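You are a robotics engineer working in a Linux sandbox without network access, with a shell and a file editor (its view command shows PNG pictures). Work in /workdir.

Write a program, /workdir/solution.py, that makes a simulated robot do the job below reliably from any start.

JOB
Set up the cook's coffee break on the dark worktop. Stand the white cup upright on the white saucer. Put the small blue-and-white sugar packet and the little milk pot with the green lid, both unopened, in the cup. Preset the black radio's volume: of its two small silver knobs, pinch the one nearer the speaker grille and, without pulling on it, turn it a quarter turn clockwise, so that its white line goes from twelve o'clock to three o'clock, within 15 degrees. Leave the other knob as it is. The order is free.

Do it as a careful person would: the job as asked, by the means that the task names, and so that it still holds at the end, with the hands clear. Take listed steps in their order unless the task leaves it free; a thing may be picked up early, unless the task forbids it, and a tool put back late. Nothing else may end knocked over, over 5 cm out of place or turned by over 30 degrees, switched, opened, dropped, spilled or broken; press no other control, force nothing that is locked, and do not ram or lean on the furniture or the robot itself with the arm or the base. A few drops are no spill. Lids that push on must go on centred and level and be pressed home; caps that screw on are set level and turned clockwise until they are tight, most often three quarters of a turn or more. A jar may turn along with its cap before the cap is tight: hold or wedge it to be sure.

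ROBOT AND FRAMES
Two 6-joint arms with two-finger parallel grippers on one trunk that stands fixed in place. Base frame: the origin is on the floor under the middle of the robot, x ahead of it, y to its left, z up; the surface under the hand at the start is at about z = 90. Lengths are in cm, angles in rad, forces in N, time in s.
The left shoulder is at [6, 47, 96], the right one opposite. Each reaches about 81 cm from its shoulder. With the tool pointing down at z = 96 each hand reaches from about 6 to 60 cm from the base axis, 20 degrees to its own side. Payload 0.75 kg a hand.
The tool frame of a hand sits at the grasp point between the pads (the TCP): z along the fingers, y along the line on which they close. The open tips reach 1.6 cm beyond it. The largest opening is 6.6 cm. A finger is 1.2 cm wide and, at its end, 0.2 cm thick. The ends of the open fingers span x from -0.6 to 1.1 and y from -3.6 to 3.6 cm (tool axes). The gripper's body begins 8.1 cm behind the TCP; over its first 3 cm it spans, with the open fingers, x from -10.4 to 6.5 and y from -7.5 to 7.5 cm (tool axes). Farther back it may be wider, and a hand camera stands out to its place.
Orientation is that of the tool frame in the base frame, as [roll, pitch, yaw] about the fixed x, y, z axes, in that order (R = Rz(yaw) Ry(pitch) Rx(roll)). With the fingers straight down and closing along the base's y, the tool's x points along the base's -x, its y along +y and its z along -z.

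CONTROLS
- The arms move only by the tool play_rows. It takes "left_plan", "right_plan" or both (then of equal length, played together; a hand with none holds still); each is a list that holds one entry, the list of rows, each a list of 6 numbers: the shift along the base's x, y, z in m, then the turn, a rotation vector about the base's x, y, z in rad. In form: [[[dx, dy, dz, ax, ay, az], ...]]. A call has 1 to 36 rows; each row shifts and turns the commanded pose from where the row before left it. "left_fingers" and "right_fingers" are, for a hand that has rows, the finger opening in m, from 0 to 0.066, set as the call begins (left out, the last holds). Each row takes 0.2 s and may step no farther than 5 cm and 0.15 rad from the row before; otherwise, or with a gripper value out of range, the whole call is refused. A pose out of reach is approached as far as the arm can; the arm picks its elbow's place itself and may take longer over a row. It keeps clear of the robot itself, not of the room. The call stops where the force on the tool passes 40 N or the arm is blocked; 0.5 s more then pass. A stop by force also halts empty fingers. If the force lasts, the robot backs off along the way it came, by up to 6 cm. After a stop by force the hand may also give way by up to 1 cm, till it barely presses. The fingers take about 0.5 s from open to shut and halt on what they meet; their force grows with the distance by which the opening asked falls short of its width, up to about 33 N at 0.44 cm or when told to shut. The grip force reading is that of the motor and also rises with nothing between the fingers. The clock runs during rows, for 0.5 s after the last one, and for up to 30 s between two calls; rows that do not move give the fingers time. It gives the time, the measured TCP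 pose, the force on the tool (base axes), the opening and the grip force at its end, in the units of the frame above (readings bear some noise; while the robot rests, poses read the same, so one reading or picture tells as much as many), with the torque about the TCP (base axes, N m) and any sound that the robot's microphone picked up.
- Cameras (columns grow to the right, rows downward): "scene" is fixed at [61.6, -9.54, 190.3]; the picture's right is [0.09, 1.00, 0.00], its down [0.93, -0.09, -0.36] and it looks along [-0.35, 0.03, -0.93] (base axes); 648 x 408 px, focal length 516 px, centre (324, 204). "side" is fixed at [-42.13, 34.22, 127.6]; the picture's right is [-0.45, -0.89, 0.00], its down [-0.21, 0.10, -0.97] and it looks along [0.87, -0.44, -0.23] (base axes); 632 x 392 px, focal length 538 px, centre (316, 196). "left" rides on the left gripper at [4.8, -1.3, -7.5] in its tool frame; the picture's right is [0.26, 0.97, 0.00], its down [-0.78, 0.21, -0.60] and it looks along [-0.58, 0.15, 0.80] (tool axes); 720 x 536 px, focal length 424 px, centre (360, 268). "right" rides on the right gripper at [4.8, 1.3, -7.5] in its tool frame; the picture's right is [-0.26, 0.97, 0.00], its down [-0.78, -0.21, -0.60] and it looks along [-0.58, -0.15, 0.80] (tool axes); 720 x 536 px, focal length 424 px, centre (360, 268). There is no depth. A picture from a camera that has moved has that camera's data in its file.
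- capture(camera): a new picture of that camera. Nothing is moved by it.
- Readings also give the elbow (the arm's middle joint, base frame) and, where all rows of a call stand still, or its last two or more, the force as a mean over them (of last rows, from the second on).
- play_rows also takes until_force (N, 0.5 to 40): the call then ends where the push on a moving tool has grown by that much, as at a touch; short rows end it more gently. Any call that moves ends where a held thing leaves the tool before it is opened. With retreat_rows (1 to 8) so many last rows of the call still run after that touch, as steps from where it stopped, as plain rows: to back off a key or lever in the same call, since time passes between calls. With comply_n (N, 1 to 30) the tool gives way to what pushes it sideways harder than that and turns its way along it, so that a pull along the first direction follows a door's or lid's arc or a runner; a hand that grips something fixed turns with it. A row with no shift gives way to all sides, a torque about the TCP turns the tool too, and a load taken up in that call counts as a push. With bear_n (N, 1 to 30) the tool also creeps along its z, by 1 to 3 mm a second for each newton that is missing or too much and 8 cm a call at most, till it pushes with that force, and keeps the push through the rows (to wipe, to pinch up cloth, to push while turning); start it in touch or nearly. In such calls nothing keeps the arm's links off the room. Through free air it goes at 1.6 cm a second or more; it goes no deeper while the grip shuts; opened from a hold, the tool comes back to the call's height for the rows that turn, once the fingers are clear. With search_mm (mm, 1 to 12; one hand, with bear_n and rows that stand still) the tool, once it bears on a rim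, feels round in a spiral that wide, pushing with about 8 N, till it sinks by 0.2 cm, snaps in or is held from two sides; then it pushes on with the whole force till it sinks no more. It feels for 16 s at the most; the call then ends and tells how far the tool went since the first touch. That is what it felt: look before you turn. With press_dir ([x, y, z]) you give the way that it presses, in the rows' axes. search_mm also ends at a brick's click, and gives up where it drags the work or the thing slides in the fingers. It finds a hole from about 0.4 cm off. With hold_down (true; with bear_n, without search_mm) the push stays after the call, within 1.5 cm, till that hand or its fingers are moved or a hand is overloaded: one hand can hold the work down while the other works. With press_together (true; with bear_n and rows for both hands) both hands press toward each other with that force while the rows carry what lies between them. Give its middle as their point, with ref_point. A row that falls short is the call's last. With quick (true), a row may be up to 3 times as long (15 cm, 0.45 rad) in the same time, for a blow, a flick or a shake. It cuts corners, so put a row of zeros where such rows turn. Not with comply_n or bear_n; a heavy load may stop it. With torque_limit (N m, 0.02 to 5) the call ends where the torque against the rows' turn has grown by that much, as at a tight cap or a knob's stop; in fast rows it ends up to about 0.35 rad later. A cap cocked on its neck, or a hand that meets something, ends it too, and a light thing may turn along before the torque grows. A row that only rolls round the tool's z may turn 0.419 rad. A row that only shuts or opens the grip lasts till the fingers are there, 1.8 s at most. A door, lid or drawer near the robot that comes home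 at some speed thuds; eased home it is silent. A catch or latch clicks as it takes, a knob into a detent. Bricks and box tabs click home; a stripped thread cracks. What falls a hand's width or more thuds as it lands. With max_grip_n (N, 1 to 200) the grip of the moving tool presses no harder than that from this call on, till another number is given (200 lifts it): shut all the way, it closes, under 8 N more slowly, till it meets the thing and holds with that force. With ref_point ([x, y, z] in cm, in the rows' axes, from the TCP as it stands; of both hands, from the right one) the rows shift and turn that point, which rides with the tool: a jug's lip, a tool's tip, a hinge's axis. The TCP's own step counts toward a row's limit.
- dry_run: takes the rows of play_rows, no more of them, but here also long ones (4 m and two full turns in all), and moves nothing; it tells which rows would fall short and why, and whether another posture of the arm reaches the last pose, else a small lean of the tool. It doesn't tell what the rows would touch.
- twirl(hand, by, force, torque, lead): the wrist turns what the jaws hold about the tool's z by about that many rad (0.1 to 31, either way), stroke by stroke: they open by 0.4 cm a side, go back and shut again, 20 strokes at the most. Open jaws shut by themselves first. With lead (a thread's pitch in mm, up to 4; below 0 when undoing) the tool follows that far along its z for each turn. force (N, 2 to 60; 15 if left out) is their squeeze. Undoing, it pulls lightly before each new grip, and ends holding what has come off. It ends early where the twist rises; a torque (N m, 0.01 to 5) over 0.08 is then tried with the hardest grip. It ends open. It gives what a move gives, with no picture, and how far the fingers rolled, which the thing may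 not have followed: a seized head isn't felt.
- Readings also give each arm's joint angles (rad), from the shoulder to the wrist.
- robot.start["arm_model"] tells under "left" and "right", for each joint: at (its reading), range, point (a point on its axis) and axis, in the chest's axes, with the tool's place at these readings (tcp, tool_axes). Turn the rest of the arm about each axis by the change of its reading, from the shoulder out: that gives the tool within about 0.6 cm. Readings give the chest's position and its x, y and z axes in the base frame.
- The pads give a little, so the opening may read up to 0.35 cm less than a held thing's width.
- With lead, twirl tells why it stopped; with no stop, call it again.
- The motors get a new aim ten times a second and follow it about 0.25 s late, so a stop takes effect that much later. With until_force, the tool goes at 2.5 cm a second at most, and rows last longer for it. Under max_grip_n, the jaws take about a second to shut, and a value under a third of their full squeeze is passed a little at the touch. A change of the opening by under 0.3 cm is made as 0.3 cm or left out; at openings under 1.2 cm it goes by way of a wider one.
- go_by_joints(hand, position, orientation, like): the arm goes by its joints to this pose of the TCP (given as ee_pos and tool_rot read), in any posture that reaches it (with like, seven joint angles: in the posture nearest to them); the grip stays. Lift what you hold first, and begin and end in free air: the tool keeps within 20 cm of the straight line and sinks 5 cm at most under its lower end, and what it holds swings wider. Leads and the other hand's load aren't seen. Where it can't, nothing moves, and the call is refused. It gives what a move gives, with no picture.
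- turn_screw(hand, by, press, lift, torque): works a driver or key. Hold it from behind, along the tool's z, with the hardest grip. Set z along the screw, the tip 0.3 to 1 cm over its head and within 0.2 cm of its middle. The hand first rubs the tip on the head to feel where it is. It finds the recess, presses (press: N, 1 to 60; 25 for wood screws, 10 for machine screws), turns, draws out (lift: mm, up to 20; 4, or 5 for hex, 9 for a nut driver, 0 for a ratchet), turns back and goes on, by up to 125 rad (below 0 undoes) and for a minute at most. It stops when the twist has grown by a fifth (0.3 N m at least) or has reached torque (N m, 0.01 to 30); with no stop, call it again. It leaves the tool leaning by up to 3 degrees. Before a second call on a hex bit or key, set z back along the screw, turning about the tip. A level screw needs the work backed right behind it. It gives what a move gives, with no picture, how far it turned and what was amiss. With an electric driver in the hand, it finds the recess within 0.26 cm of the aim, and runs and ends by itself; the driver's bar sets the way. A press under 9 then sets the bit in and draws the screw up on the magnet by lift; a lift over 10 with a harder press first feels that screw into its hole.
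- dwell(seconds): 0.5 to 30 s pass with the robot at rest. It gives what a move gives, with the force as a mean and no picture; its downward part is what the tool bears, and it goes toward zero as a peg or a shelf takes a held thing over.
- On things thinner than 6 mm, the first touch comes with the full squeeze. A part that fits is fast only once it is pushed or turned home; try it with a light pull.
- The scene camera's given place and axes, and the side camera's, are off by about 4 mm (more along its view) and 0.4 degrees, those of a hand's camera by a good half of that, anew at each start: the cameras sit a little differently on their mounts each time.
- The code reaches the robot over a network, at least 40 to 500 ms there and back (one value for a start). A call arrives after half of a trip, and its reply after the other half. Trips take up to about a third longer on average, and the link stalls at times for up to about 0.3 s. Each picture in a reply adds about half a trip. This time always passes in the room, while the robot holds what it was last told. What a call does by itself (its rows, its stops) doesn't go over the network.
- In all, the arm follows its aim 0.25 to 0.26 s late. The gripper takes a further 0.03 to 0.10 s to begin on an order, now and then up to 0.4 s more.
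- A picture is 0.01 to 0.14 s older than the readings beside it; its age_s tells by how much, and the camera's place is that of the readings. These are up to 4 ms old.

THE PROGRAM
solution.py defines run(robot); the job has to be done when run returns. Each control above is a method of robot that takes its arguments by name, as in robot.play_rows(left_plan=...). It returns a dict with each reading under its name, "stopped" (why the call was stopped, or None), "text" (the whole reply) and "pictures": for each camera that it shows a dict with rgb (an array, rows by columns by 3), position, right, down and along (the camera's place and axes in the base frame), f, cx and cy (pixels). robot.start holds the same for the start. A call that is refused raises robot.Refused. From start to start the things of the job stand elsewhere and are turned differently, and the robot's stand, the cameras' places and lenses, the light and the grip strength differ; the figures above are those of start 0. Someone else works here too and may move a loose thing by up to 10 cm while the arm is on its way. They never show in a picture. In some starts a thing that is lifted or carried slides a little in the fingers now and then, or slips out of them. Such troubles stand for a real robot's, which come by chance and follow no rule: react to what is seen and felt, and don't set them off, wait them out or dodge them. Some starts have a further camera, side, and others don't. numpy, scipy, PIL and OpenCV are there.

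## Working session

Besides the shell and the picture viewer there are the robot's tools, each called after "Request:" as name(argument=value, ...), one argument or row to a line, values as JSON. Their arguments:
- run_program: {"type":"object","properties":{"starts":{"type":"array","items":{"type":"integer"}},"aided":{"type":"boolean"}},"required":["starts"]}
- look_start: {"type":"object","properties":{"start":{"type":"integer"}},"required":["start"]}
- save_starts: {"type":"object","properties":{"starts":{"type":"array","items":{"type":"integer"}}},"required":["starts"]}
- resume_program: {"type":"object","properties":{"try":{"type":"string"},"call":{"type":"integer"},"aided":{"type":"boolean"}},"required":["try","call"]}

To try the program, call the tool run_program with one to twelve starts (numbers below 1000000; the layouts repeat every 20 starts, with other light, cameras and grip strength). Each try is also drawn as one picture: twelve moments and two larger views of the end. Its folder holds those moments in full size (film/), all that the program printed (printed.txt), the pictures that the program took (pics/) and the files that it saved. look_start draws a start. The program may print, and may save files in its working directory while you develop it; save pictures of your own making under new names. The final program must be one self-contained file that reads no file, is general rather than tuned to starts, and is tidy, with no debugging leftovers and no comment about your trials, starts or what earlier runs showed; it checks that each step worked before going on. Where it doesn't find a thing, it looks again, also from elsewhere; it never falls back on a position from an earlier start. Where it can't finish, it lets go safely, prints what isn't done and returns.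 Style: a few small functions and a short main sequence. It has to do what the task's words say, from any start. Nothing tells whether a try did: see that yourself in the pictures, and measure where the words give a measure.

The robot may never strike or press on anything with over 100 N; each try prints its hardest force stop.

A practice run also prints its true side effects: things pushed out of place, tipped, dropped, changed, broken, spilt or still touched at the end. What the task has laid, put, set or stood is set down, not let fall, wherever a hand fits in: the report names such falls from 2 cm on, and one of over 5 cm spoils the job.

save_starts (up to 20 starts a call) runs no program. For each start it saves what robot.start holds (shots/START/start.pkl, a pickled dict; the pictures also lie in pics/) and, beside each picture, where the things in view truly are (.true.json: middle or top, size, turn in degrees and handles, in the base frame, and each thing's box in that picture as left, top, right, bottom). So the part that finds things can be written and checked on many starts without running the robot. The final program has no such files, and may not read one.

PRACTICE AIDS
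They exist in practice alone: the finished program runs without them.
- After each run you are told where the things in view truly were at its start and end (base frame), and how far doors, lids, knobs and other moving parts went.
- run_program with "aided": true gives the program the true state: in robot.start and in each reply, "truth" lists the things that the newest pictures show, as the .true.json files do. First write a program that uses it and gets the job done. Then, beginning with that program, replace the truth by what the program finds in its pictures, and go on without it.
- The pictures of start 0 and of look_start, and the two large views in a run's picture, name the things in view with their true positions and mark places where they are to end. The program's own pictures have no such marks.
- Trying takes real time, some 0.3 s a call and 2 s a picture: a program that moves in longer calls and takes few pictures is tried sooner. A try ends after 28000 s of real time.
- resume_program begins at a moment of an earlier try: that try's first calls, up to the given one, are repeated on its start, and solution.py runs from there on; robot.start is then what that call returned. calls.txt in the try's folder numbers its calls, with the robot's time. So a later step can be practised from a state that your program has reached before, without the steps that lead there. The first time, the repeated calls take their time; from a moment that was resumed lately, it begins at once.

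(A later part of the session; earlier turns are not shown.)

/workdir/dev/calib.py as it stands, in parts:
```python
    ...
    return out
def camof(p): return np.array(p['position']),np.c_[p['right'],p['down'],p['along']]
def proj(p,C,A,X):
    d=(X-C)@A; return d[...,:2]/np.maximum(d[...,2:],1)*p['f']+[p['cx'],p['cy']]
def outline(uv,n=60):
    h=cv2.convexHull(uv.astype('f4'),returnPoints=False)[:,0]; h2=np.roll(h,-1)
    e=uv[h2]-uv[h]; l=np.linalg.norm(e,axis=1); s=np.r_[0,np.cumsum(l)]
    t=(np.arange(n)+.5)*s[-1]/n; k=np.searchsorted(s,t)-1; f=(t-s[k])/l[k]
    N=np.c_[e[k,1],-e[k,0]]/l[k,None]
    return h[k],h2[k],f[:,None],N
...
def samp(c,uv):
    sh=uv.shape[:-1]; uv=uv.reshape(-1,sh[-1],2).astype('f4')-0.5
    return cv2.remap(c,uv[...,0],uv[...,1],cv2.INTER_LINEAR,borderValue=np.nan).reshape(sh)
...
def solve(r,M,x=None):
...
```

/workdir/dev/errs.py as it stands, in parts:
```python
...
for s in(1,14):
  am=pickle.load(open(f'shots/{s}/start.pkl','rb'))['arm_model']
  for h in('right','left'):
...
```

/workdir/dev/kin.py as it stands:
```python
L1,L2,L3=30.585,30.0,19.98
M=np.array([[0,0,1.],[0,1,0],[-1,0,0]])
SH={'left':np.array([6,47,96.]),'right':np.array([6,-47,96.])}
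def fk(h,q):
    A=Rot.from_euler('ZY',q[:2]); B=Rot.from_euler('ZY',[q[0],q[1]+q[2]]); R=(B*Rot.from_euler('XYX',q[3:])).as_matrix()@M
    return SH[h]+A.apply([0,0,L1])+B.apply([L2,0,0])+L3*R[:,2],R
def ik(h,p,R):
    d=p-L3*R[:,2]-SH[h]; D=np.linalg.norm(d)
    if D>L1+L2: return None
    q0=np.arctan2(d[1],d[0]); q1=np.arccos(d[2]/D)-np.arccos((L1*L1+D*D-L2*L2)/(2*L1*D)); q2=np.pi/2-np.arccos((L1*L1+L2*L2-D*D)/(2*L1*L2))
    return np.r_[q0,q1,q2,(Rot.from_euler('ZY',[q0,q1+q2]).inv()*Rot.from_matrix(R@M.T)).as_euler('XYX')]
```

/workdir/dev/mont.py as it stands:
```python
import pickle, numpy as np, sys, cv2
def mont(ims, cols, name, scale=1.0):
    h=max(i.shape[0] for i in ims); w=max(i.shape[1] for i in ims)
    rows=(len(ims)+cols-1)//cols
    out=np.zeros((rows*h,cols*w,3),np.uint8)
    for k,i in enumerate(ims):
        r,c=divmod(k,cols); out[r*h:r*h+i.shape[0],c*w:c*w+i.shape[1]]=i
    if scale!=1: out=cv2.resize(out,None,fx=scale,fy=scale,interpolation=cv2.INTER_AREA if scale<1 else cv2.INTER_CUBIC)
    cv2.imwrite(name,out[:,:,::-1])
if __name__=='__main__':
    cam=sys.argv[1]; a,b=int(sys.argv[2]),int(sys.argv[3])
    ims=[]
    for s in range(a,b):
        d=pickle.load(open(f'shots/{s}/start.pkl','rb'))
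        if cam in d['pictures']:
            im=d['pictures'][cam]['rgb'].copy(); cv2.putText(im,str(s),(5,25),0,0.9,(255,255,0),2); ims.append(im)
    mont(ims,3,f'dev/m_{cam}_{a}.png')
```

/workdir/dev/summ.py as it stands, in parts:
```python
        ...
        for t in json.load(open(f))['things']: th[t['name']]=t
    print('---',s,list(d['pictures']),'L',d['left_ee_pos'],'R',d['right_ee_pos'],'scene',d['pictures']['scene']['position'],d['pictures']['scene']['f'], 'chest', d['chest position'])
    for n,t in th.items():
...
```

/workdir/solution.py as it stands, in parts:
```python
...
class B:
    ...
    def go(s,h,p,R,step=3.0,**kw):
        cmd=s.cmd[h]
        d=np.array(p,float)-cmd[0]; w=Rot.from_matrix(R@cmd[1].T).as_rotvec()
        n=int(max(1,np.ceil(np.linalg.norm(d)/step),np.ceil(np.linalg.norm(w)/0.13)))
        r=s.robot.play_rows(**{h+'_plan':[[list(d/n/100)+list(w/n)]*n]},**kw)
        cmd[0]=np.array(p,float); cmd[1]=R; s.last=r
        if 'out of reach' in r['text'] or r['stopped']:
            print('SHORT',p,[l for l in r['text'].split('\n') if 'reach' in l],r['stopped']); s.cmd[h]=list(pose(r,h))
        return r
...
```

View /workdir/dev/a.png

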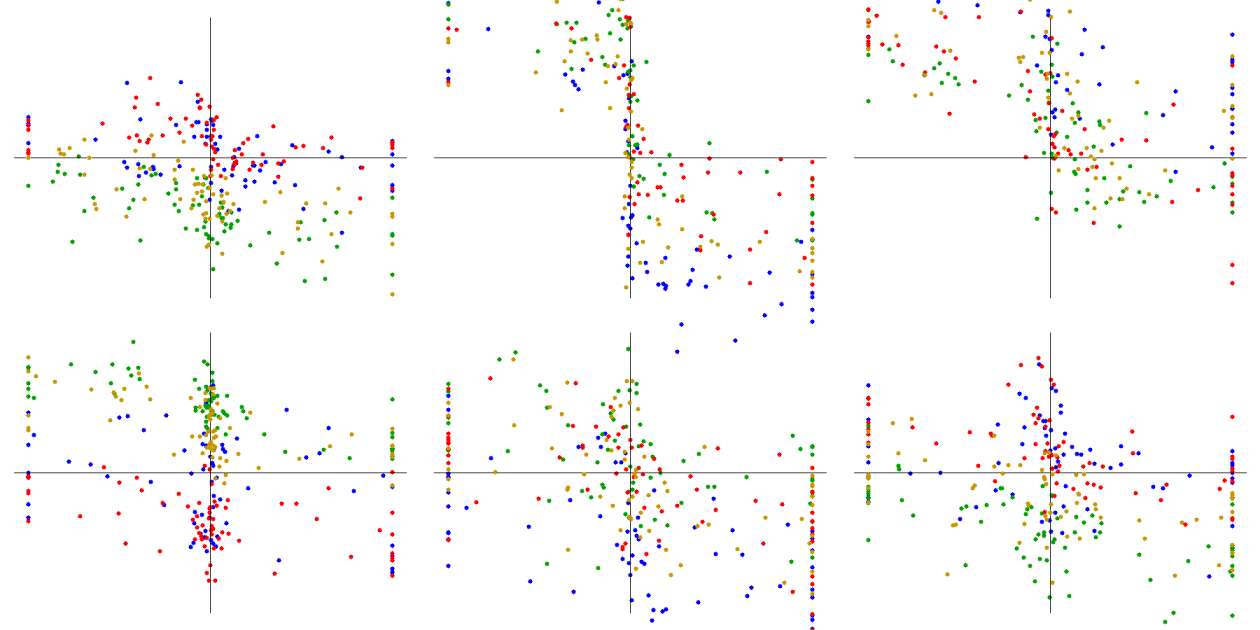

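```bash
cd /workdir; cat > dev/fric.py <<'E'
import pickle,glob,numpy as np
from scipy.spatial.transform import Rotation as Rot
from scipy.optimize import least_squares
exec(open('dev/kin.py').read())
np.set_printoptions(precision=2,suppress=True,linewidth=200)
def jac(h,q):
    p,R=fk(h,q); J=[]
    for e in np.eye(6):
        p2,R2=fk(h,q+1e-5*e); J.append(np.r_[(p2-p)*np.pi/180,Rot.from_matrix(R2@R.T).as_rotvec()]/1e-5)
    return np.array(J).T
for f in sorted(glob.glob('runs/007*/log.pkl')):
  O=pickle.load(open(f,'rb'))
  for h in('right','left'):
    o=[x for x in O if x[0]==h]; c=np.array([x[1] for x in o]); r=np.array([x[2] for x in o]); J=np.array([jac(h,q) for q in c]); Ji=np.linalg.inv(J)
    c=np.degrees(c); r=np.degrees(r); tau=-J[:,2,:]  # cm per deg of height
    def pred(x):
        aim=c+Ji@x[:6]+tau*np.array([0,x[12],x[13],x[14],x[14],0]); b=x[6:12]+np.abs(tau)*np.array([0,x[15],x[16],0,0,0])
        return np.clip(r[:-1],(aim-b)[1:],(aim+b)[1:])
    sel=np.arange(1,70)%7!=0
    o=least_squares(lambda x:(pred(x)-r[1:])[sel].ravel(),np.r_[np.zeros(6),.2,1,.6,.2,.3,.2,np.zeros(5)],loss='soft_l1',f_scale=.2)
    e=pred(o.x)-r[1:]; ce=np.einsum('nij,nj->ni',J[1:],e)
    print(h,o.x[:6],'b',o.x[6:12],'sag',o.x[12:15],'load',o.x[15:],'\n    joint sd',e[sel].std(0),'cart',ce[sel].std(0),'big moves',ce[~sel].std(0))
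    raw=np.einsum('nij,nj->ni',J[1:],np.diff(r-c,axis=0)); print('    uncompensated step sd',raw[sel].std(0))
E
python3 dev/fric.py
```

```text
right [-0.06 -0.1   0.84  1.39 -0.79  0.05] b [0.21 0.07 1.6  0.37 0.35 0.24] sag [1.89 1.26 0.35] load [ 1.58 -1.65] 
    joint sd [0.17 0.18 0.33 0.32 0.25 0.25] cart [0.1  0.09 0.1  0.22 0.25 0.15] big moves [0.09 0.12 0.22 0.32 0.34 0.27]
    uncompensated step sd [0.21 0.3  0.57 0.7  0.39 0.26]
left [-0.2   0.1   0.35  0.05 -0.68  0.1 ] b [0.22 0.4  1.24 0.3  0.25 0.29] sag [ 1.77  0.36 -0.38] load [ 0.77 -1.26] 
    joint sd [0.17 0.15 0.25 0.14 0.27 0.21] cart [0.1  0.08 0.1  0.2  0.18 0.18] big moves [0.1  0.13 0.14 0.34 0.24 0.24]
    uncompensated step sd [0.2  0.27 0.44 0.59 0.48 0.27]
right [-0.06 -0.04  0.47  0.42 -0.59 -0.08] b [0.21 0.61 2.72 0.26 0.39 0.31] sag [ 1.63  0.92 -0.78] load [ 0.64 -3.43] 
    joint sd [0.12 0.23 0.35 0.19 0.3  0.2 ] cart [0.11 0.1  0.11 0.25 0.16 0.17] big moves [0.13 0.16 0.17 0.27 0.25 0.21]
    uncompensated step sd [0.22 0.28 0.51 0.63 0.34 0.27]
left [-0.17  0.08  0.76 -0.74 -0.99 -0.14] b [0.22 0.46 1.73 0.33 0.36 0.24] sag [2.02 1.21 0.03] load [ 0.94 -2.05] 
    joint sd [0.16 0.18 0.24 0.15 0.2  0.24] cart [0.1  0.09 0.11 0.21 0.15 0.16] big moves [0.13 0.07 0.16 0.42 0.19 0.19]
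    uncompensated step sd [0.22 0.26 0.51 0.71 0.52 0.26]
```

```bash
cd /workdir
cat > dev/fing.py <<'E'
import sys; sys.path.insert(0,'dev')
from calib import *
np.set_printoptions(precision=2,suppress=True,linewidth=200)
def finger(v,sg,w):
    x0,x1,t0,x2,x3,g,t2,t3,y0=v
    return np.array([[x,sg*(w/2+y0+y),z] for x,y,z in[(x0,0,1.6),(x1,0,1.6),(x0,t0,1.6),(x1,t0,1.6),(x2,g,-1.4),(x3,g,-1.4),(x2,t2,-1.4),(x3,t3,-1.4)]])
V=np.array([-.1,.95,.2,-1.3,1.45,.2,1.45,1.45,0])
data=[]
def add(p,last,h,grp):
    P=np.array(last[h+'_ee_pos']); R=Rot.from_euler('xyz',last[h+'_tool_rot']).as_matrix(); C,A=camof(p)
    g=cv2.GaussianBlur(np.log(p['rgb'].astype('f4').mean(2)+12),(0,0),1.0)
    data.append(dict(p=p,C=R.T@(C-P),A=R.T@A,g=g,w=last[h+'_grip_width'],h=h,grp=grp))
for s in range(int(sys.argv[1])):
    d=pickle.load(open(f'shots/{s}/start.pkl','rb'))
    for h in('left','right'): add(d['pictures'][h],d,h,len(data))
print(np.mean([d['C'] for d in data[::2]],0),np.mean([d['A'] for d in data[::2]],0).T.round(4).tolist())
def pts(d,V,x):
    out=[]
    for sg in(-1,1):
        X=finger(V,sg,d['w']); i,j,f,N=outline(proj(d['p'],d['C']+x,d['A'],X),90); k=(X[i]*(1-f)+X[j]*f)[:,2]>-1.0
        out.append((sg,i[k],j[k],f[k],N[k]))
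    return out
def uvs(d,V,x,o): return np.concatenate([proj(d['p'],d['C']+x,d['A'],finger(V,sg,d['w'])[i]*(1-f)+finger(V,sg,d['w'])[j]*f) for sg,i,j,f,N in o],-2)
xs=np.zeros((len(data),3))
for it,reach in enumerate((14,10,8,6,4,4,3)):
    obs=[]
    for n,d in enumerate(data):
        o=pts(d,V,xs[n]); N=np.vstack([a[4] for a in o])
        if it in(0,2,3):
            c=np.mgrid[-.7:.71:.07,-.7:.71:.07,-.6:.61:.15].reshape(3,-1).T; uv=uvs(d,V,c[:,None],o); w=6 if it==0 else 3
            xs[n]=c[np.nan_to_num(np.clip(samp(d['g'],uv+w*N)-samp(d['g'],uv-w*N),-.1,.3)).sum(1).argmax()]
        q=uvs(d,V,xs[n],o); s=np.arange(-reach-1,reach+1.1,.5); v=samp(d['g'],q[:,None]+s[None,:,None]*N[:,None]); g=np.nan_to_num(v[:,4:]-v[:,:-4]); b=g.argmax(1)
        obs.append((o,N,q+s[2:-2][b][:,None]*N,g.max(1)>0.08))
    def F(z):
        return np.concatenate([(((uvs(d,z[:9],z[9+3*n:12+3*n],o)-q)*N).sum(1))[ok] for n,(d,(o,N,q,ok)) in enumerate(zip(data,obs))]+[z[9:]/.23*.5,(z[:9]-[-.1,.95,.2,-1.3,1.45,.2,1.45,1.45,0])/.5, z[9:].reshape(-1,3).mean(0)[[0,2]]*100])
    r=least_squares(F,np.r_[V,xs.ravel()],loss='soft_l1',max_nfev=6); V=r.x[:9]; xs=r.x[9:].reshape(-1,3)
    print(V,np.median(np.abs(r.fun)),xs.mean(0),xs.std(0))
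print(xs[[2,3,28,29]])
ims=[]
for n in range(0,16):
    d=data[n]; im=(255*(d['p']['rgb']/255.)**.6).astype('u1').copy()
    for q in uvs(d,V,xs[n],pts(d,V,xs[n])): cv2.circle(im,(int(q[0]),int(q[1])),1,(255,0,0),-1)
    ims.append(im[110:360,60:660])
mont(ims[:9],3,'dev/a.png')
E
time python3 dev/fing.py 20
```

```text
[ 4.77 -1.2  -7.59] [[0.2561, 0.9666, 0.0003], [-0.7755, 0.2057, -0.5969], [-0.5771, 0.1526, 0.8023]]
[-0.08  0.85  0.27 -1.09  1.43  0.26  1.45  1.74 -0.05] 0.5177067153763822 [ 0.05 -0.06  0.14] [0.21 0.15 0.24]
[-0.07  0.86  0.25 -1.1   1.44  0.28  1.45  1.75 -0.06] 0.3571291941591404 [ 0.05 -0.07  0.14] [0.22 0.15 0.24]
[-0.12  0.83  0.24 -1.18  1.39  0.29  1.45  1.74 -0.05] 0.32971528208793144 [ 0.02 -0.07  0.1 ] [0.22 0.15 0.25]
[-0.16  0.8   0.24 -1.21  1.37  0.28  1.45  1.71 -0.03] 0.3099211840188241 [ 0.   -0.07  0.06] [0.22 0.15 0.25]
[-0.21  0.76  0.24 -1.28  1.32  0.29  1.45  1.72  0.  ] 0.29599331297779163 [-0.   -0.07 -0.04] [0.22 0.15 0.25]
[-0.2   0.77  0.24 -1.27  1.33  0.29  1.45  1.72 -0.01] 0.2491412938707227 [-0.   -0.07 -0.02] [0.22 0.15 0.25]
[-0.19  0.78  0.23 -1.26  1.33  0.29  1.45  1.73 -0.01] 0.15751185400000378 [ 0.   -0.07  0.  ] [0.22 0.15 0.25]
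[[ 0.29 -0.09 -0.14]
 [-0.14 -0.13 -0.18]
 [-0.07  0.04  0.1 ]
 [ 0.06 -0.01 -0.1 ]]
real	0m13.796s
user	0m18.687s
sys	0m0.403s
```

View /workdir/dev/a.png

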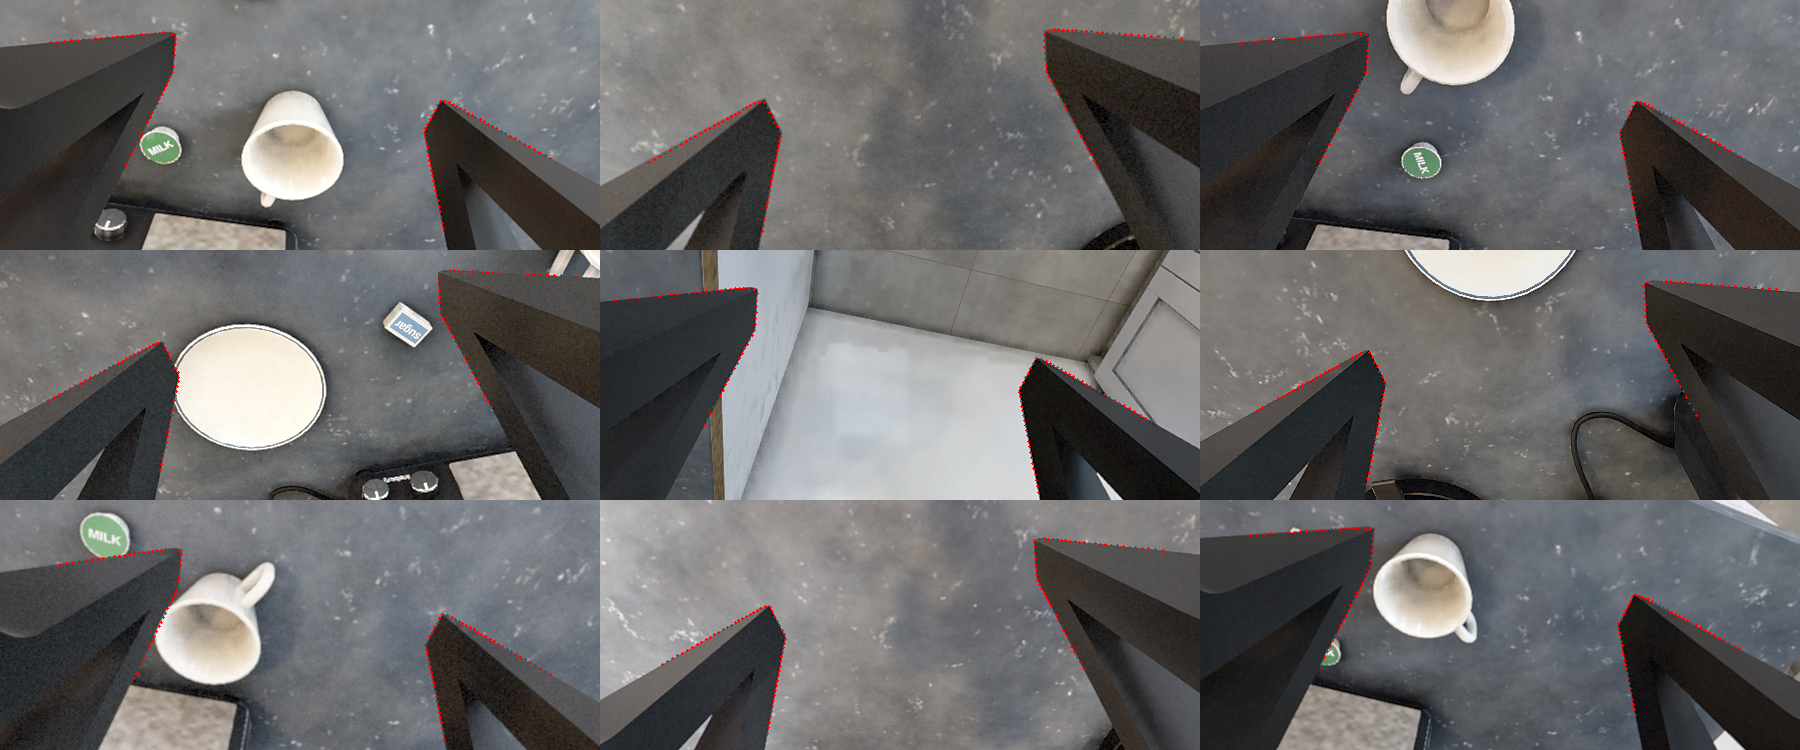

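```bash
cd /workdir
mkdir -p src; cat > src/a_base.py <<'E'
"""Set up the coffee break: sugar and milk into the cup, cup onto the saucer, volume knob to three o'clock.

Lengths are in cm and angles in degrees. A pose is a 4x4 matrix in the base frame; most helpers
also take stacks of poses. Every picture refines both where the things stand and how far the
arms' joints are from their readings, and all moves are planned in that corrected frame.
"""
import cv2
import numpy as np
from numpy.linalg import inv, norm
from scipy.spatial.transform import Rotation


class Trouble(Exception):
    """A step did not work as planned."""


# ---------------------------------------------------------------- geometry

def shift(x=0.0, y=0.0, z=0.0):
    offset = np.stack(np.broadcast_arrays(x, y, z), -1)
    pose = np.tile(np.eye(4), offset.shape[:-1] + (1, 1))
    pose[..., :3, 3] = offset
    return pose


def turn(axis, angle):
    i, j = {"x": (1, 2), "y": (2, 0), "z": (0, 1)}[axis]
    pose = np.tile(np.eye(4), np.shape(angle) + (1, 1))
    pose[..., i, i] = pose[..., j, j] = np.cos(np.radians(angle))
    pose[..., j, i] = np.sin(np.radians(angle))
    pose[..., i, j] = -pose[..., j, i]
    return pose


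def to_pose(values):
    """The pose for x, y, z, roll, pitch, yaw."""
    x, y, z, roll, pitch, yaw = np.moveaxis(values, -1, 0)
    return shift(x, y, z) @ turn("z", yaw) @ turn("y", pitch) @ turn("x", roll)


def to_values(pose):
    return np.r_[pose[:3, 3], Rotation.from_matrix(pose[:3, :3]).as_euler("xyz", degrees=True)]


def apply(pose, points):
    return points @ np.swapaxes(pose[..., :3, :3], -1, -2) + pose[..., None, :3, 3]


def between(start, end):
    """The shift (cm) and the rotation vector (rad) that lead from one pose to another."""
    rotation = end[..., :3, :3] @ np.swapaxes(start[..., :3, :3], -1, -2)
    return end[..., :3, 3] - start[..., :3, 3], Rotation.from_matrix(rotation).as_rotvec()


def angle_of(y, x):
    return np.degrees(np.arctan2(y, x))


def wrap(angle):
    return (angle + 180) % 360 - 180


def grid(*axes):
    """All combinations of the given values, one flat array for each axis."""
    return [values.ravel() for values in np.meshgrid(*axes, indexing="ij")]


def lattice(xs, ys, zs):
    return np.stack(grid(xs, ys, zs), -1).astype(float)


def circle(radius, z, count=48):
    angles = np.arange(count) * 2 * np.pi / count
    return np.c_[radius * np.cos(angles), radius * np.sin(angles), np.full(count, z)]


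def eased(steps):
    """Fractions of a way, up to 1, that start and end slowly; no step is over 1 / steps."""
    count = int(np.ceil(1.5 * steps)) + 1
    t = np.arange(1, count + 1) / count
    return t * t * (3 - 2 * t)


# ---------------------------------------------------------------- arms

WIDE_OPEN = 6.6
DOWN = turn("y", 180)                                   # fingers down, closing along y
JOINT_PLAY = np.array([0.2, 1.0, 0.65, 0.25, 0.3, 0.22])  # how far friction lets each joint trail
JOINT_SAG = np.array([0.031, 0.017])                    # shoulder and elbow, per cm of lever

# Sections of a finger, from its tip back: tool z, span in x, inner and outer face beyond the gap.
FINGER = [(1.6, -0.19, 0.78, 0.0, 0.23), (-1.4, -1.26, 1.33, 0.29, 1.73),
          (-4.6, -2.6, 2.9, 0.5, 2.6), (-6.5, -2.9, 3.1, 0.5, 2.7)]


def finger_corners(side, opening, sections=FINGER):
    return np.array([[x, side * (opening / 2 + y), z] for z, x0, x1, inner, outer in sections
                     for x in (x0, x1) for y in (inner, outer)])


class Arm:
    """One arm: its kinematics, and moves that allow for the offsets, sag and play of its joints."""

    def __init__(self, robot, name):
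        self.robot, self.name = robot, name
        model = robot.start["arm_model"][name]
        chain = np.array([model["point"][i] for i in (1, 3, 5)] + [model["tcp"]])
        self.shoulder = chain[0] + robot.start["chest position"]
        self.upper, self.fore, self.hand = norm(np.diff(chain, axis=0), axis=1)
        self.offset = np.zeros(6)       # true joint angles less their readings
        self.mount = None               # the hand camera's true pose in the tool frame
        self.take_readings(robot.start)
        self.aim = self.forward(self.read)
        self.trim = self.sag(self.read)

    def take_readings(self, reply):
        values = np.r_[reply[self.name + "_ee_pos"], np.degrees(reply[self.name + "_tool_rot"])]
        self.read = self.inverse(to_pose(values), clip=True)
        self.opening = reply[self.name + "_grip_width"]

    @property
    def joints(self):
        return self.read + self.offset

    @property
    def pose(self):
        return self.forward(self.joints)

    def links(self, joints):
        """The poses of the elbow, the wrist and the tool."""
        q = np.moveaxis(joints, -1, 0)
        elbow = shift(*self.shoulder) @ turn("z", q[0]) @ turn("y", q[1]) @ shift(z=self.upper)
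        wrist = elbow @ turn("y", q[2]) @ shift(x=self.fore)
        flange = wrist @ turn("x", q[3]) @ turn("y", q[4]) @ turn("x", q[5])
        return elbow, wrist, flange @ shift(x=self.hand) @ turn("y", 90)

    def forward(self, joints):
        return self.links(joints)[2]

    def inverse(self, pose, clip=False):
        """Joint angles for a tool pose; out of reach they are nan, or those of the stretched arm."""
        x, y, z = np.moveaxis(pose[..., :3, 3] - self.hand * pose[..., :3, 2] - self.shoulder, -1, 0)
        span, a, b = np.sqrt(x * x + y * y + z * z), self.upper, self.fore
        span = np.where(span < a + b, span, a + b if clip else np.nan)
        arccos = lambda value: np.degrees(np.arccos(np.clip(value, -1, 1)))
        waist = angle_of(y, x)
        shoulder = angle_of(np.hypot(x, y), z) - arccos((a * a + span ** 2 - b * b) / (2 * a * span))
        elbow = 90 - arccos((a * a + b * b - span ** 2) / (2 * a * b))
        m = turn("y", -shoulder - elbow) @ turn("z", -waist) @ pose @ turn("y", -90)
        return np.stack([waist, shoulder, elbow, angle_of(m[..., 1, 0], -m[..., 2, 0]),
                         arccos(m[..., 0, 0]), angle_of(m[..., 0, 1], m[..., 0, 2])], -1)

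    def sag(self, joints):
        elbow, _, tool = self.links(joints)
        sag = np.zeros(np.shape(joints))
        sag[..., 1] = JOINT_SAG[0] * norm(tool[..., :2, 3] - self.shoulder[:2], axis=-1)
        sag[..., 2] = JOINT_SAG[1] * norm(tool[..., :2, 3] - elbow[..., :2, 3], axis=-1)
        return sag

    def play(self, rows, **options):
        """Play rows; raises Trouble where the robot ends the call early."""
        reply = self.robot.play_rows(**{self.name + "_plan": [np.asarray(rows).tolist()]}, **options)
        self.take_readings(reply)
        if reply["stopped"] or "out of reach" in reply["text"]:
            self.aim, self.trim = self.forward(self.read), np.zeros(6)
            raise Trouble(f"the {self.name} arm stopped: {reply['stopped'] or 'out of reach'}")

    def follow(self, path, touching=False):
        """Go through true joint angles, leading each joint by what it will trail."""
        if np.isnan(path).any():
            raise Trouble(f"the way is out of the {self.name} arm's reach")
        wanted = path - self.offset
        heading = np.clip(np.diff(wanted, axis=0, prepend=[self.read]) / 0.02, -1, 1)
        aims = self.forward(wanted + JOINT_PLAY * heading - self.sag(wanted) + self.trim)
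        shifts, turns = between(np.concatenate([[self.aim], aims[:-1]]), aims)
        parts = 1 + np.maximum(norm(shifts, axis=1) / 4.5, norm(turns, axis=1) / 0.14).astype(int)
        rows = np.repeat(np.c_[shifts / 100, turns] / parts[:, None], parts, axis=0)
        self.aim = aims[-1]
        for first in range(0, len(rows), 36):
            self.play(rows[first:first + 36])
        if not touching:
            self.trim += 0.7 * np.abs(heading[-1]) * np.clip(wanted[-1] - self.read, -1, 1)

    def glide(self, goal, step=1.0, touching=False):
        """Move the tool in a straight line."""
        start = self.pose
        way, rotation = between(start, goal)
        t = eased(max(norm(way) / step, norm(rotation) / 0.08))[:, None]
        poses = shift(*(start[:3, 3] + t * way).T)
        poses[:, :3, :3] = Rotation.from_rotvec(t * rotation).as_matrix() @ start[:3, :3]
        self.follow(self.inverse(poses), touching)

    def miss(self, goal):
        return norm(self.pose[:3, 3] - goal[:3, 3])

    def settle(self, goal, within=0.12):
        """Glide to a pose in free air and take out what is left of the error."""
        for _ in range(4):
            self.glide(goal)
            if self.miss(goal) < within:
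                return

    def grip(self, opening, force=200):
        self.play(np.zeros((2, 6)), max_grip_n=force, **{self.name + "_fingers": min(opening, WIDE_OPEN) / 100})
        self.play(np.zeros((1, 6)))
E
cat > src/b_vision.py <<'E'


# ---------------------------------------------------------------- the things

TOP = 90.0                              # height of the worktop
CUP_RADIUS, CUP_FOOT, CUP_HEIGHT = 4.0, 2.82, 6.7
KNOB = shift(-1.6, -5.2, 5.6)           # the volume knob's face; x points into the radio
OTHER_KNOB = shift(-1.6, -9.9, 5.6)


def rectangle(half_x, half_y, z):
    """Sixteen points round a level rectangle, corners included."""
    edge = np.array([-1, -0.5, 0, 0.5])
    unit = np.r_[np.c_[edge, -np.ones(4)], np.c_[np.ones(4), edge]]
    return np.c_[np.r_[unit, -unit] * [half_x, half_y], np.full(16, z)]


class Shape:
    """How a convex thing looks: rims that bound its outline, and the channel in which it stands out.

    `margin` is how far to either side of a rim the search samples that channel."""

    def __init__(self, rims, margin, channel="light", yaws=(0,)):
        self.rims, self.margin, self.channel, self.yaws = np.array(rims), margin, channel, yaws
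        self.points = self.rims.reshape(-1, 3)
        self.middle = self.rims[0].mean(0, keepdims=True)
        rim = self.rims[0]
        along = np.roll(rim, -1, 0) - np.roll(rim, 1, 0)
        outward = np.cross(along, np.cross(rim - self.middle, along))
        self.outward = outward / norm(outward, axis=1, keepdims=True)


# A thing's frame lies on the worktop under its middle; the cup's handle points along x.
# The radio's lies under the middle of its front, and what shows of it is the grille.
SHAPES = {
    "saucer": Shape([circle(7.07, 1.35)], 0.8),
    "cup": Shape([circle(CUP_RADIUS, CUP_HEIGHT), circle(CUP_FOOT, 0.1)], 0.45),
    "milk": Shape([circle(1.68, 1.65, 32)], 0.3, "green"),
    "sugar": Shape([rectangle(1.68, 1.09, 1.2), rectangle(1.68, 1.09, 0)], 0.25, yaws=range(0, 180, 15)),
    "radio": Shape([apply(shift(-0.08, 4.6, 8.25) @ turn("y", 90), rectangle(5.48, 6.59, 0))], 0.5,
                   yaws=range(-30, 31, 10)),
}
LOOSE = ("saucer", "cup", "milk", "sugar")


# ---------------------------------------------------------------- pictures

class View:
    """One picture, split into the channels that the things are found in."""

    def __init__(self, picture, arm=None):
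        red, green, blue = cv2.split(cv2.GaussianBlur(picture["rgb"].astype(np.float32), (0, 0), 0.8))
        light = (red + green + blue) / 3
        self.channels = {"light": light, "blue": (blue - red) / (blue + red + 20),
                         "green": 400 * np.maximum(green - np.maximum(red, blue) - 0.04 * light, 0) / (light + 40)}
        self.focal, self.centre = picture["f"], np.array([picture["cx"], picture["cy"]])
        self.stated = np.eye(4)
        self.stated[:3] = np.c_[picture["right"], picture["down"], picture["along"], picture["position"]]
        self.arm = arm
        self.hidden = np.zeros(light.shape, np.uint8)

    def project(self, camera, points):
        local = apply(inv(camera), points)
        depth = np.where(local[..., 2:] > 0.5, local[..., 2:], np.nan)
        return self.centre + self.focal * local[..., :2] / depth

    def sample(self, channel, pixels, mask=None):
        """The channel at these pixels; nan outside the picture and under the mask."""
        image = self.channels[channel] if mask is None else np.where(mask, np.nan, self.channels[channel])
        flat = np.nan_to_num(pixels, nan=-9).reshape(-1, 2) - 0.5
        rows = np.resize(flat, (len(flat) // 1024 + 1, 1024, 2)).astype(np.float32)
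        values = cv2.remap(image, rows, None, cv2.INTER_LINEAR, borderValue=np.nan)
        return values.ravel()[:len(flat)].reshape(pixels.shape[:-1])

    def cover(self, pixels, grow):
        """A mask of the convex hull of these pixels, grown by so many."""
        mask = np.zeros_like(self.hidden)
        pixels = pixels[np.isfinite(pixels).all(1)]
        if len(pixels):
            hull = cv2.convexHull(np.clip(pixels, -9000, 9000).astype(np.int32))
            cv2.fillConvexPoly(mask, hull, 1)
            cv2.polylines(mask, [hull], True, 1, 2 * grow + 1)
        return mask


def outline(points, pixels, count):
    """Points spread along the outline of a convex body, and the outward normals in the picture."""
    shown = np.isfinite(pixels).all(1)
    points, pixels = points[shown], pixels[shown]
    first = cv2.convexHull(pixels.astype(np.float32), returnPoints=False)[:, 0]
    second = np.roll(first, -1)
    sides = pixels[second] - pixels[first]
    lengths = norm(sides, axis=1)
    where = np.interp((np.arange(count) + 0.5) / count * lengths.sum(), np.r_[0, lengths.cumsum()],
                      np.arange(len(lengths) + 1))
    k, part = where.astype(int), (where % 1)[:, None]
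    normals = np.c_[sides[k, 1], -sides[k, 0]] / lengths[k, None]
    return points[first[k]] * (1 - part) + points[second[k]] * part, normals


def find_mount(view, arm):
    """The hand camera's true pose in the tool frame, from where the dark fingertips show."""
    mount = inv(arm.forward(arm.read)) @ view.stated
    for span, step, gap in ((0.8, 0.1, 5), (0.16, 0.02, 1.5)):
        steps = np.arange(-span, span + step / 2, step)
        mounts, score = shift(*grid(steps, steps, steps)) @ mount, 0
        for side in (-1, 1):
            corners = finger_corners(side, arm.opening, FINGER[:2])
            points, normals = outline(corners, view.project(mount, corners), 90)
            near_tip = points[:, 2] > -1
            pixels, across = view.project(mounts, points[near_tip]), gap * normals[near_tip]
            ratio = (view.sample("light", pixels + across) + 12) / (view.sample("light", pixels - across) + 12)
            score = score + np.nansum(np.tanh(np.log(ratio) / 0.4), axis=1)
        mount = mounts[score.argmax()]
    return mount


# ---------------------------------------------------------------- what is known of the scene

STANDING = np.array([3, 3, 0.03, 0.2, 0.2, 20])         # spread of a thing newly found on the worktop
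SPREADS = {"left": [1.3, 1.3, 1.3, 2.5, 2.5, 3], "right": [1.3, 1.3, 1.3, 2.5, 2.5, 3],
           "scene": [0.4, 0.4, 0.6, 0.4, 0.4, 0.4], **{name: STANDING for name in SHAPES}}
SLOT = {name: slice(6 * i, 6 * i + 6) for i, name in enumerate(SPREADS)}
JOINT_DRIFT = 0.07                                      # change of a joint's offset between pictures


class Scene:
    """A Kalman filter over the joint offsets, the scene camera's error and the things' poses."""

    def __init__(self, robot):
        self.robot = robot
        self.arms = [Arm(robot, "left"), Arm(robot, "right")]
        self.state = np.zeros(6 * len(SLOT))
        self.cov = np.diag(np.concatenate(list(SPREADS.values())) ** 2)
        self.standing = set()           # the things known to stand free on the worktop
        for arm in self.arms:
            arm.mount = find_mount(self.capture(arm), arm)

    def pose(self, name):
        return to_pose(self.state[SLOT[name]])

    def put(self, name, pose, spread=STANDING):
        """Start a thing's estimate afresh."""
        slot = SLOT[name]
        self.state[slot] = to_values(pose)
        self.cov[slot, :] = self.cov[:, slot] = 0
        self.cov[slot, slot] = np.diag(np.square(spread))

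    def capture(self, arm=None):
        name = arm.name if arm else "scene"
        view = View(self.robot.capture(camera=name)["pictures"][name], arm)
        if arm and arm.mount is not None:
            self.cov[SLOT[name], SLOT[name]] += np.eye(6) * JOINT_DRIFT ** 2
            for side in (-1, 1):
                view.hidden |= view.cover(view.project(arm.mount, finger_corners(side, arm.opening)), 5)
        return view

    def camera(self, view, state=None):
        state = self.state if state is None else state
        if view.arm:
            return view.arm.forward(view.arm.read + state[..., SLOT[view.arm.name]]) @ view.arm.mount
        return view.stated @ to_pose(state[..., SLOT["scene"]])

    def pixels(self, view, pose, points):
        return view.project(self.camera(view), apply(pose, points))

    def slopes(self, view, name, points):
        """Where points of a thing show, and how that changes with the state."""
        states = self.state + np.r_[np.zeros((1, len(self.state))), 1e-4 * np.eye(len(self.state))]
        pixels = view.project(self.camera(view, states), apply(to_pose(states[:, SLOT[name]]), points))
        return pixels[0], np.moveaxis(pixels[1:] - pixels[0], 0, -1) / 1e-4

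    def scale(self, view, pose):
        """Pixels to the cm at a pose."""
        return view.focal / norm(pose[:3, 3] - self.camera(view)[:3, 3])

    def match(self, view, shape, poses, mask):
        """For each pose: the share of the visible outline that is there, and the share that is visible."""
        every = slice(None, None, len(shape.outward) // 16)
        rims, across = shape.rims[:, every], shape.margin * shape.outward[every]
        inner, outer = (view.sample(shape.channel, self.pixels(view, poses, points.reshape(-1, 3)), mask)
                        for points in (rims - across, rims + across))
        contrast = ((inner - outer) / (inner + outer + 20)).reshape(len(poses), len(rims), -1)
        contrast = np.fmax.reduce(contrast, axis=1)
        visible = np.isfinite(contrast).sum(1)
        return np.nansum(np.tanh(np.maximum(contrast, 0) / 0.18), axis=1) / (visible + 0.5), visible / 16

    def search(self, view, name, mask, near=None, radius=0):
        """The pose on the worktop at which the thing's outline fits the picture, or None."""
        shape = SHAPES[name]
        step = 0.8 * shape.margin
        if near is None:
            xs, ys, yaws = np.arange(22, 68, step), np.arange(-58, 58, step), shape.yaws
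        else:
            steps = np.arange(-radius, radius + step, step)
            xs, ys, yaws = near[0, 3] + steps, near[1, 3] + steps, shape.yaws
        x, y = grid(xs, ys)
        best, found = 0.66, None
        places = shift(x, y, TOP)
        if near is None or radius > 3:
            places = places[np.isfinite(view.sample("light", self.pixels(view, places, shape.middle), mask))[:, 0]]
        for yaw in yaws if len(places) else ():
            poses = places @ turn("z", yaw)
            score, visible = self.match(view, shape, poses, mask)
            score[visible < (0.3 if near is not None and radius <= 3 else 0.6)] = 0
            if score.max() > best:
                best, found = score.max(), poses[score.argmax()]
        return found, best

    def edges(self, view, name, mask, reach):
        """Outline points of a thing, their normals, and the pixels at which the edge really lies."""
        shape, pose = SHAPES[name], self.pose(name)
        points, normals = outline(shape.points, self.pixels(view, pose, shape.points), 60)
        pixels = self.pixels(view, pose, points)
        reach = max(3, reach * self.scale(view, pose))
        steps = np.arange(-reach - 1, reach + 1.1, 0.5)
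        line = view.sample(shape.channel, pixels[:, None] + steps[:, None] * normals[:, None], mask)
        fall = line[:, :-4] - line[:, 4:]
        clear = np.isfinite(fall).all(1)
        fall = np.nan_to_num(fall)
        peaks = (fall[:, 1:-1] >= np.maximum(fall[:, :-2], fall[:, 2:])) & (fall[:, 1:-1] > 10)
        peaks &= fall[:, 1:-1] > 0.4 * fall.max(1, keepdims=True)
        outermost = peaks.shape[1] - peaks[:, ::-1].argmax(1)
        before, at, after = (fall[np.arange(len(fall)), outermost + k] for k in (-1, 0, 1))
        offset = steps[2 + outermost] + 0.25 * (before - after) / (before - 2 * at + after - 1e-6)
        good = clear & peaks.any(1)
        return points[good], normals[good], (pixels + offset[:, None] * normals)[good]

    def correct(self, view, marks, prior, noise):
        """One round of the filter's update; marks are what `edges` gives, by thing. Gives the new covariance."""
        errors, slopes, owners = [], [], []
        for name, (points, normals, seen) in marks.items():
            pixels, slope = self.slopes(view, name, points)
            errors.append(((seen - pixels) * normals).sum(1))
            slopes.append(np.einsum("ni,nij->nj", normals, slope))
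            owners += [name] * len(points)
        slopes, owners = np.concatenate(slopes), np.array(owners)
        errors = np.concatenate(errors) + slopes @ (self.state - prior)
        shared = slopes @ self.cov @ slopes.T + 0.2 * (owners[:, None] == owners)
        left_over = np.zeros(len(errors))
        for _ in range(4):
            gain = np.linalg.solve(shared + np.diag(noise ** 2 + 2 * left_over ** 2), slopes @ self.cov).T
            left_over = errors - slopes @ gain @ errors
        self.state = prior + gain @ errors
        return self.cov - gain @ slopes @ self.cov

    def has_moved(self, view, name, pose):
        middle = SHAPES[name].middle
        pixels, slope = self.slopes(view, name, middle)
        error = (self.pixels(view, pose, middle) - pixels)[0]
        spread = slope[0] @ self.cov @ slope[0].T + np.eye(2) * (0.25 * self.scale(view, pose)) ** 2
        return not error @ inv(spread) @ error < 14

    def look(self, arm=None, names=tuple(SHAPES)):
        """Take a picture, find these things on the worktop and refine the state. Gives those that were seen."""
        view, found, covers = self.capture(arm), {}, {}
        self.scores = {}
        for name in names:
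            mask = view.hidden | sum(covers.values())
            near = self.pose(name) if name in self.standing else None
            pose, score = self.search(view, name, mask, near, 1.5) if near is not None else (None, 0)
            if pose is None or score < 0.8:
                other, better = self.search(view, name, mask, near if arm else None, 13)
                if better > score:
                    pose, score = other, better
            if pose is None:
                continue
            self.scores[name] = score
            found[name] = pose
            covers[name] = view.cover(self.pixels(view, pose, SHAPES[name].points), 3)
            if near is None or self.has_moved(view, name, pose):
                self.put(name, pose)
                self.standing.add(name)
        if found:
            self.refine(view, found, covers)
        return set(found)

    def refine(self, view, found, covers):
        """Pull the things' middles to where they were found, then fit their outlines."""
        prior, marks = self.state.copy(), {}
        for name, pose in found.items():
            middle = SHAPES[name].middle.repeat(2, axis=0)
            marks[name] = middle, np.eye(2), self.pixels(view, pose, middle)
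        self.correct(view, marks, prior, 2.0)
        for reach in (0.6, 0.4, 0.25, 0.2):
            for name in found:
                mask = view.hidden | sum(cover for other, cover in covers.items() if other != name)
                marks[name] = self.edges(view, name, mask, reach)
            cov = self.correct(view, marks, prior, 0.9)
        self.cov = (cov + cov.T) / 2
        self.marks = marks
        for arm in self.arms:
            arm.offset = self.state[SLOT[arm.name]].copy()
E
cat > dev/offline.py <<'E'
import pickle, json, glob, sys, time
sys.path.insert(0,'dev')
from mont import mont
exec(open('src/a_base.py').read()+open('src/b_vision.py').read())
np.set_printoptions(precision=2,suppress=True,linewidth=200)
class Fake:
    def __init__(s,start): s.start=start; s.pics=dict(start['pictures'])
    def capture(s,camera): return {'pictures':{camera:s.pics[camera]}}
def truth_of(T):
    out={}
    for t in T:
        k={'coffee cup':'cup','saucer by the waffle iron':'saucer','milk portion':'milk','sugar cube pack':'sugar','radio':'radio'}.get(t['name'])
        if k:
            p=np.array(t['centre'][:2]+[t['foot_top_z'][0],t['yaw']])
            if k=='cup': p[:2]-=1.59*np.array([np.cos(np.radians(p[3])),np.sin(np.radians(p[3]))])
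            if k=='radio': p[0]-=4.3; p[3]+=90
            out[k]=p
    return out
def load(s):
    d=pickle.load(open(f'shots/{s}/start.pkl','rb')); T=[]
    for f in glob.glob(f'shots/{s}/pics/*.true.json'): T+=json.load(open(f))['things']
    return d,truth_of(T)
def errs(sc,T,names):
    return ' '.join(f"{n}:{sc.scores.get(n,0):.2f}{sc.state[SLOT[n]][:2]-T[n][:2]}"+(f"{wrap(2*(sc.state[SLOT[n]][5]-T[n][3]))/2:.0f}" if n in('sugar','radio') else '') if n in names else f'{n}:MISSING' for n in SHAPES if n in T and (n in names or n!='radio'))
if __name__=='__main__':
    for s in range(int(sys.argv[1]),int(sys.argv[2])):
        d,T=load(s); t=time.time(); sc=Scene(Fake(d)); t1=time.time(); seen=sc.look(None,LOOSE)
        print(s,f'{t1-t:.1f} {time.time()-t1:.1f}s',errs(sc,T,seen))
E
python3 dev/offline.py 0 20
```

```text
0 0.2 5.3s saucer:0.96[-0.06 -0.01] cup:0.96[-0.05 -0.17] milk:0.97[-0.04 -0.11] sugar:0.96[-0.14 -0.06]-2
1 0.1 4.7s saucer:0.97[0.08 0.05] cup:0.93[0.26 0.23] milk:0.96[0.3  0.21] sugar:0.95[0.17 0.23]-1
2 0.1 4.2s saucer:0.97[0.23 0.26] cup:0.94[0.35 0.26] milk:0.97[0.47 0.2 ] sugar:0.95[0.42 0.17]-0
3 0.1 5.8s saucer:0.97[ 0.8  -0.18] cup:0.97[ 0.78 -0.11] milk:0.97[ 0.83 -0.17] sugar:0.96[ 0.87 -0.14]-1
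4 0.1 6.0s saucer:0.97[-0.49 -0.69] cup:0.97[-0.41 -0.86] milk:0.97[-0.46 -0.83] sugar:0.96[-0.39 -0.7 ]1
5 0.1 5.1s saucer:0.97[-0.83  0.04] cup:0.96[-0.65  0.2 ] milk:0.97[-0.74  0.21] sugar:0.96[-0.73  0.25]-0
6 0.1 5.4s saucer:0.92[ 0.04 -0.14] cup:0.91[ 0.01 -0.07] milk:0.97[ 0.12 -0.06] sugar:0.96[ 0.08 -0.07]-1
7 0.1 4.6s saucer:0.97[0.1  0.07] cup:0.95[-0.07 -0.08] milk:0.97[-0.01 -0.01] sugar:0.96[ 0.06 -0.19]1
8 0.1 3.8s saucer:0.96[-0.77 -0.26] cup:0.94[-0.8  -0.38] milk:0.97[-0.7  -0.38] sugar:0.96[-0.77 -0.43]1
9 0.1 4.1s saucer:0.97[-0.44 -0.37] cup:0.96[-0.49 -0.1 ] milk:0.97[-0.43 -0.27] sugar:0.96[-0.43 -0.28]2
10 0.1 4.2s saucer:0.97[0.37 0.07] cup:0.96[0.49 0.  ] milk:0.97[0.53 0.03] sugar:0.96[0.45 0.15]-1
11 0.1 4.3s saucer:0.79[-0.64 -0.24] cup:0.96[-0.45  0.07] milk:0.97[-0.44 -0.04] sugar:0.96[-0.52 -0.05]-1
12 0.1 4.5s saucer:0.84[-0.53  0.57] cup:0.97[-0.49  0.66] milk:0.97[-0.42  0.66] sugar:0.95[-0.52  0.55]1
13 0.1 4.7s saucer:0.96[-0.  -0.1] cup:0.96[-0.15 -0.04] milk:0.97[-0.03 -0.09] sugar:0.95[-0.18 -0.08]-0
14 0.1 4.8s saucer:0.95[-0.04 -0.36] cup:0.96[ 0.04 -0.09] milk:0.97[ 0.18 -0.19] sugar:0.91[ 0.01 -0.17]0
15 0.1 4.3s saucer:0.97[-0.2  -0.45] cup:0.95[-0.13 -0.3 ] milk:0.97[-0.03 -0.37] sugar:0.95[-0.07 -0.39]-1
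16 0.1 3.9s saucer:0.82[-0.65  0.45] cup:0.97[-0.43  0.5 ] milk:0.97[-0.49  0.44] sugar:0.95[-0.6   0.43]-1
17 0.1 4.4s saucer:0.80[-0.5  -0.42] cup:0.97[-0.33 -0.04] milk:0.97[-0.2  -0.22] sugar:0.96[-0.3  -0.25]-0
18 0.1 4.1s saucer:0.97[-0.5   0.03] cup:0.97[-0.49  0.12] milk:0.97[-0.44  0.07] sugar:0.96[-0.46  0.  ]-0
19 0.1 4.3s saucer:0.91[-1.24 -0.29] cup:0.96[-1.17 -0.33] milk:0.97[-1.15 -0.34] sugar:0.96[-1.29 -0.43]1
```

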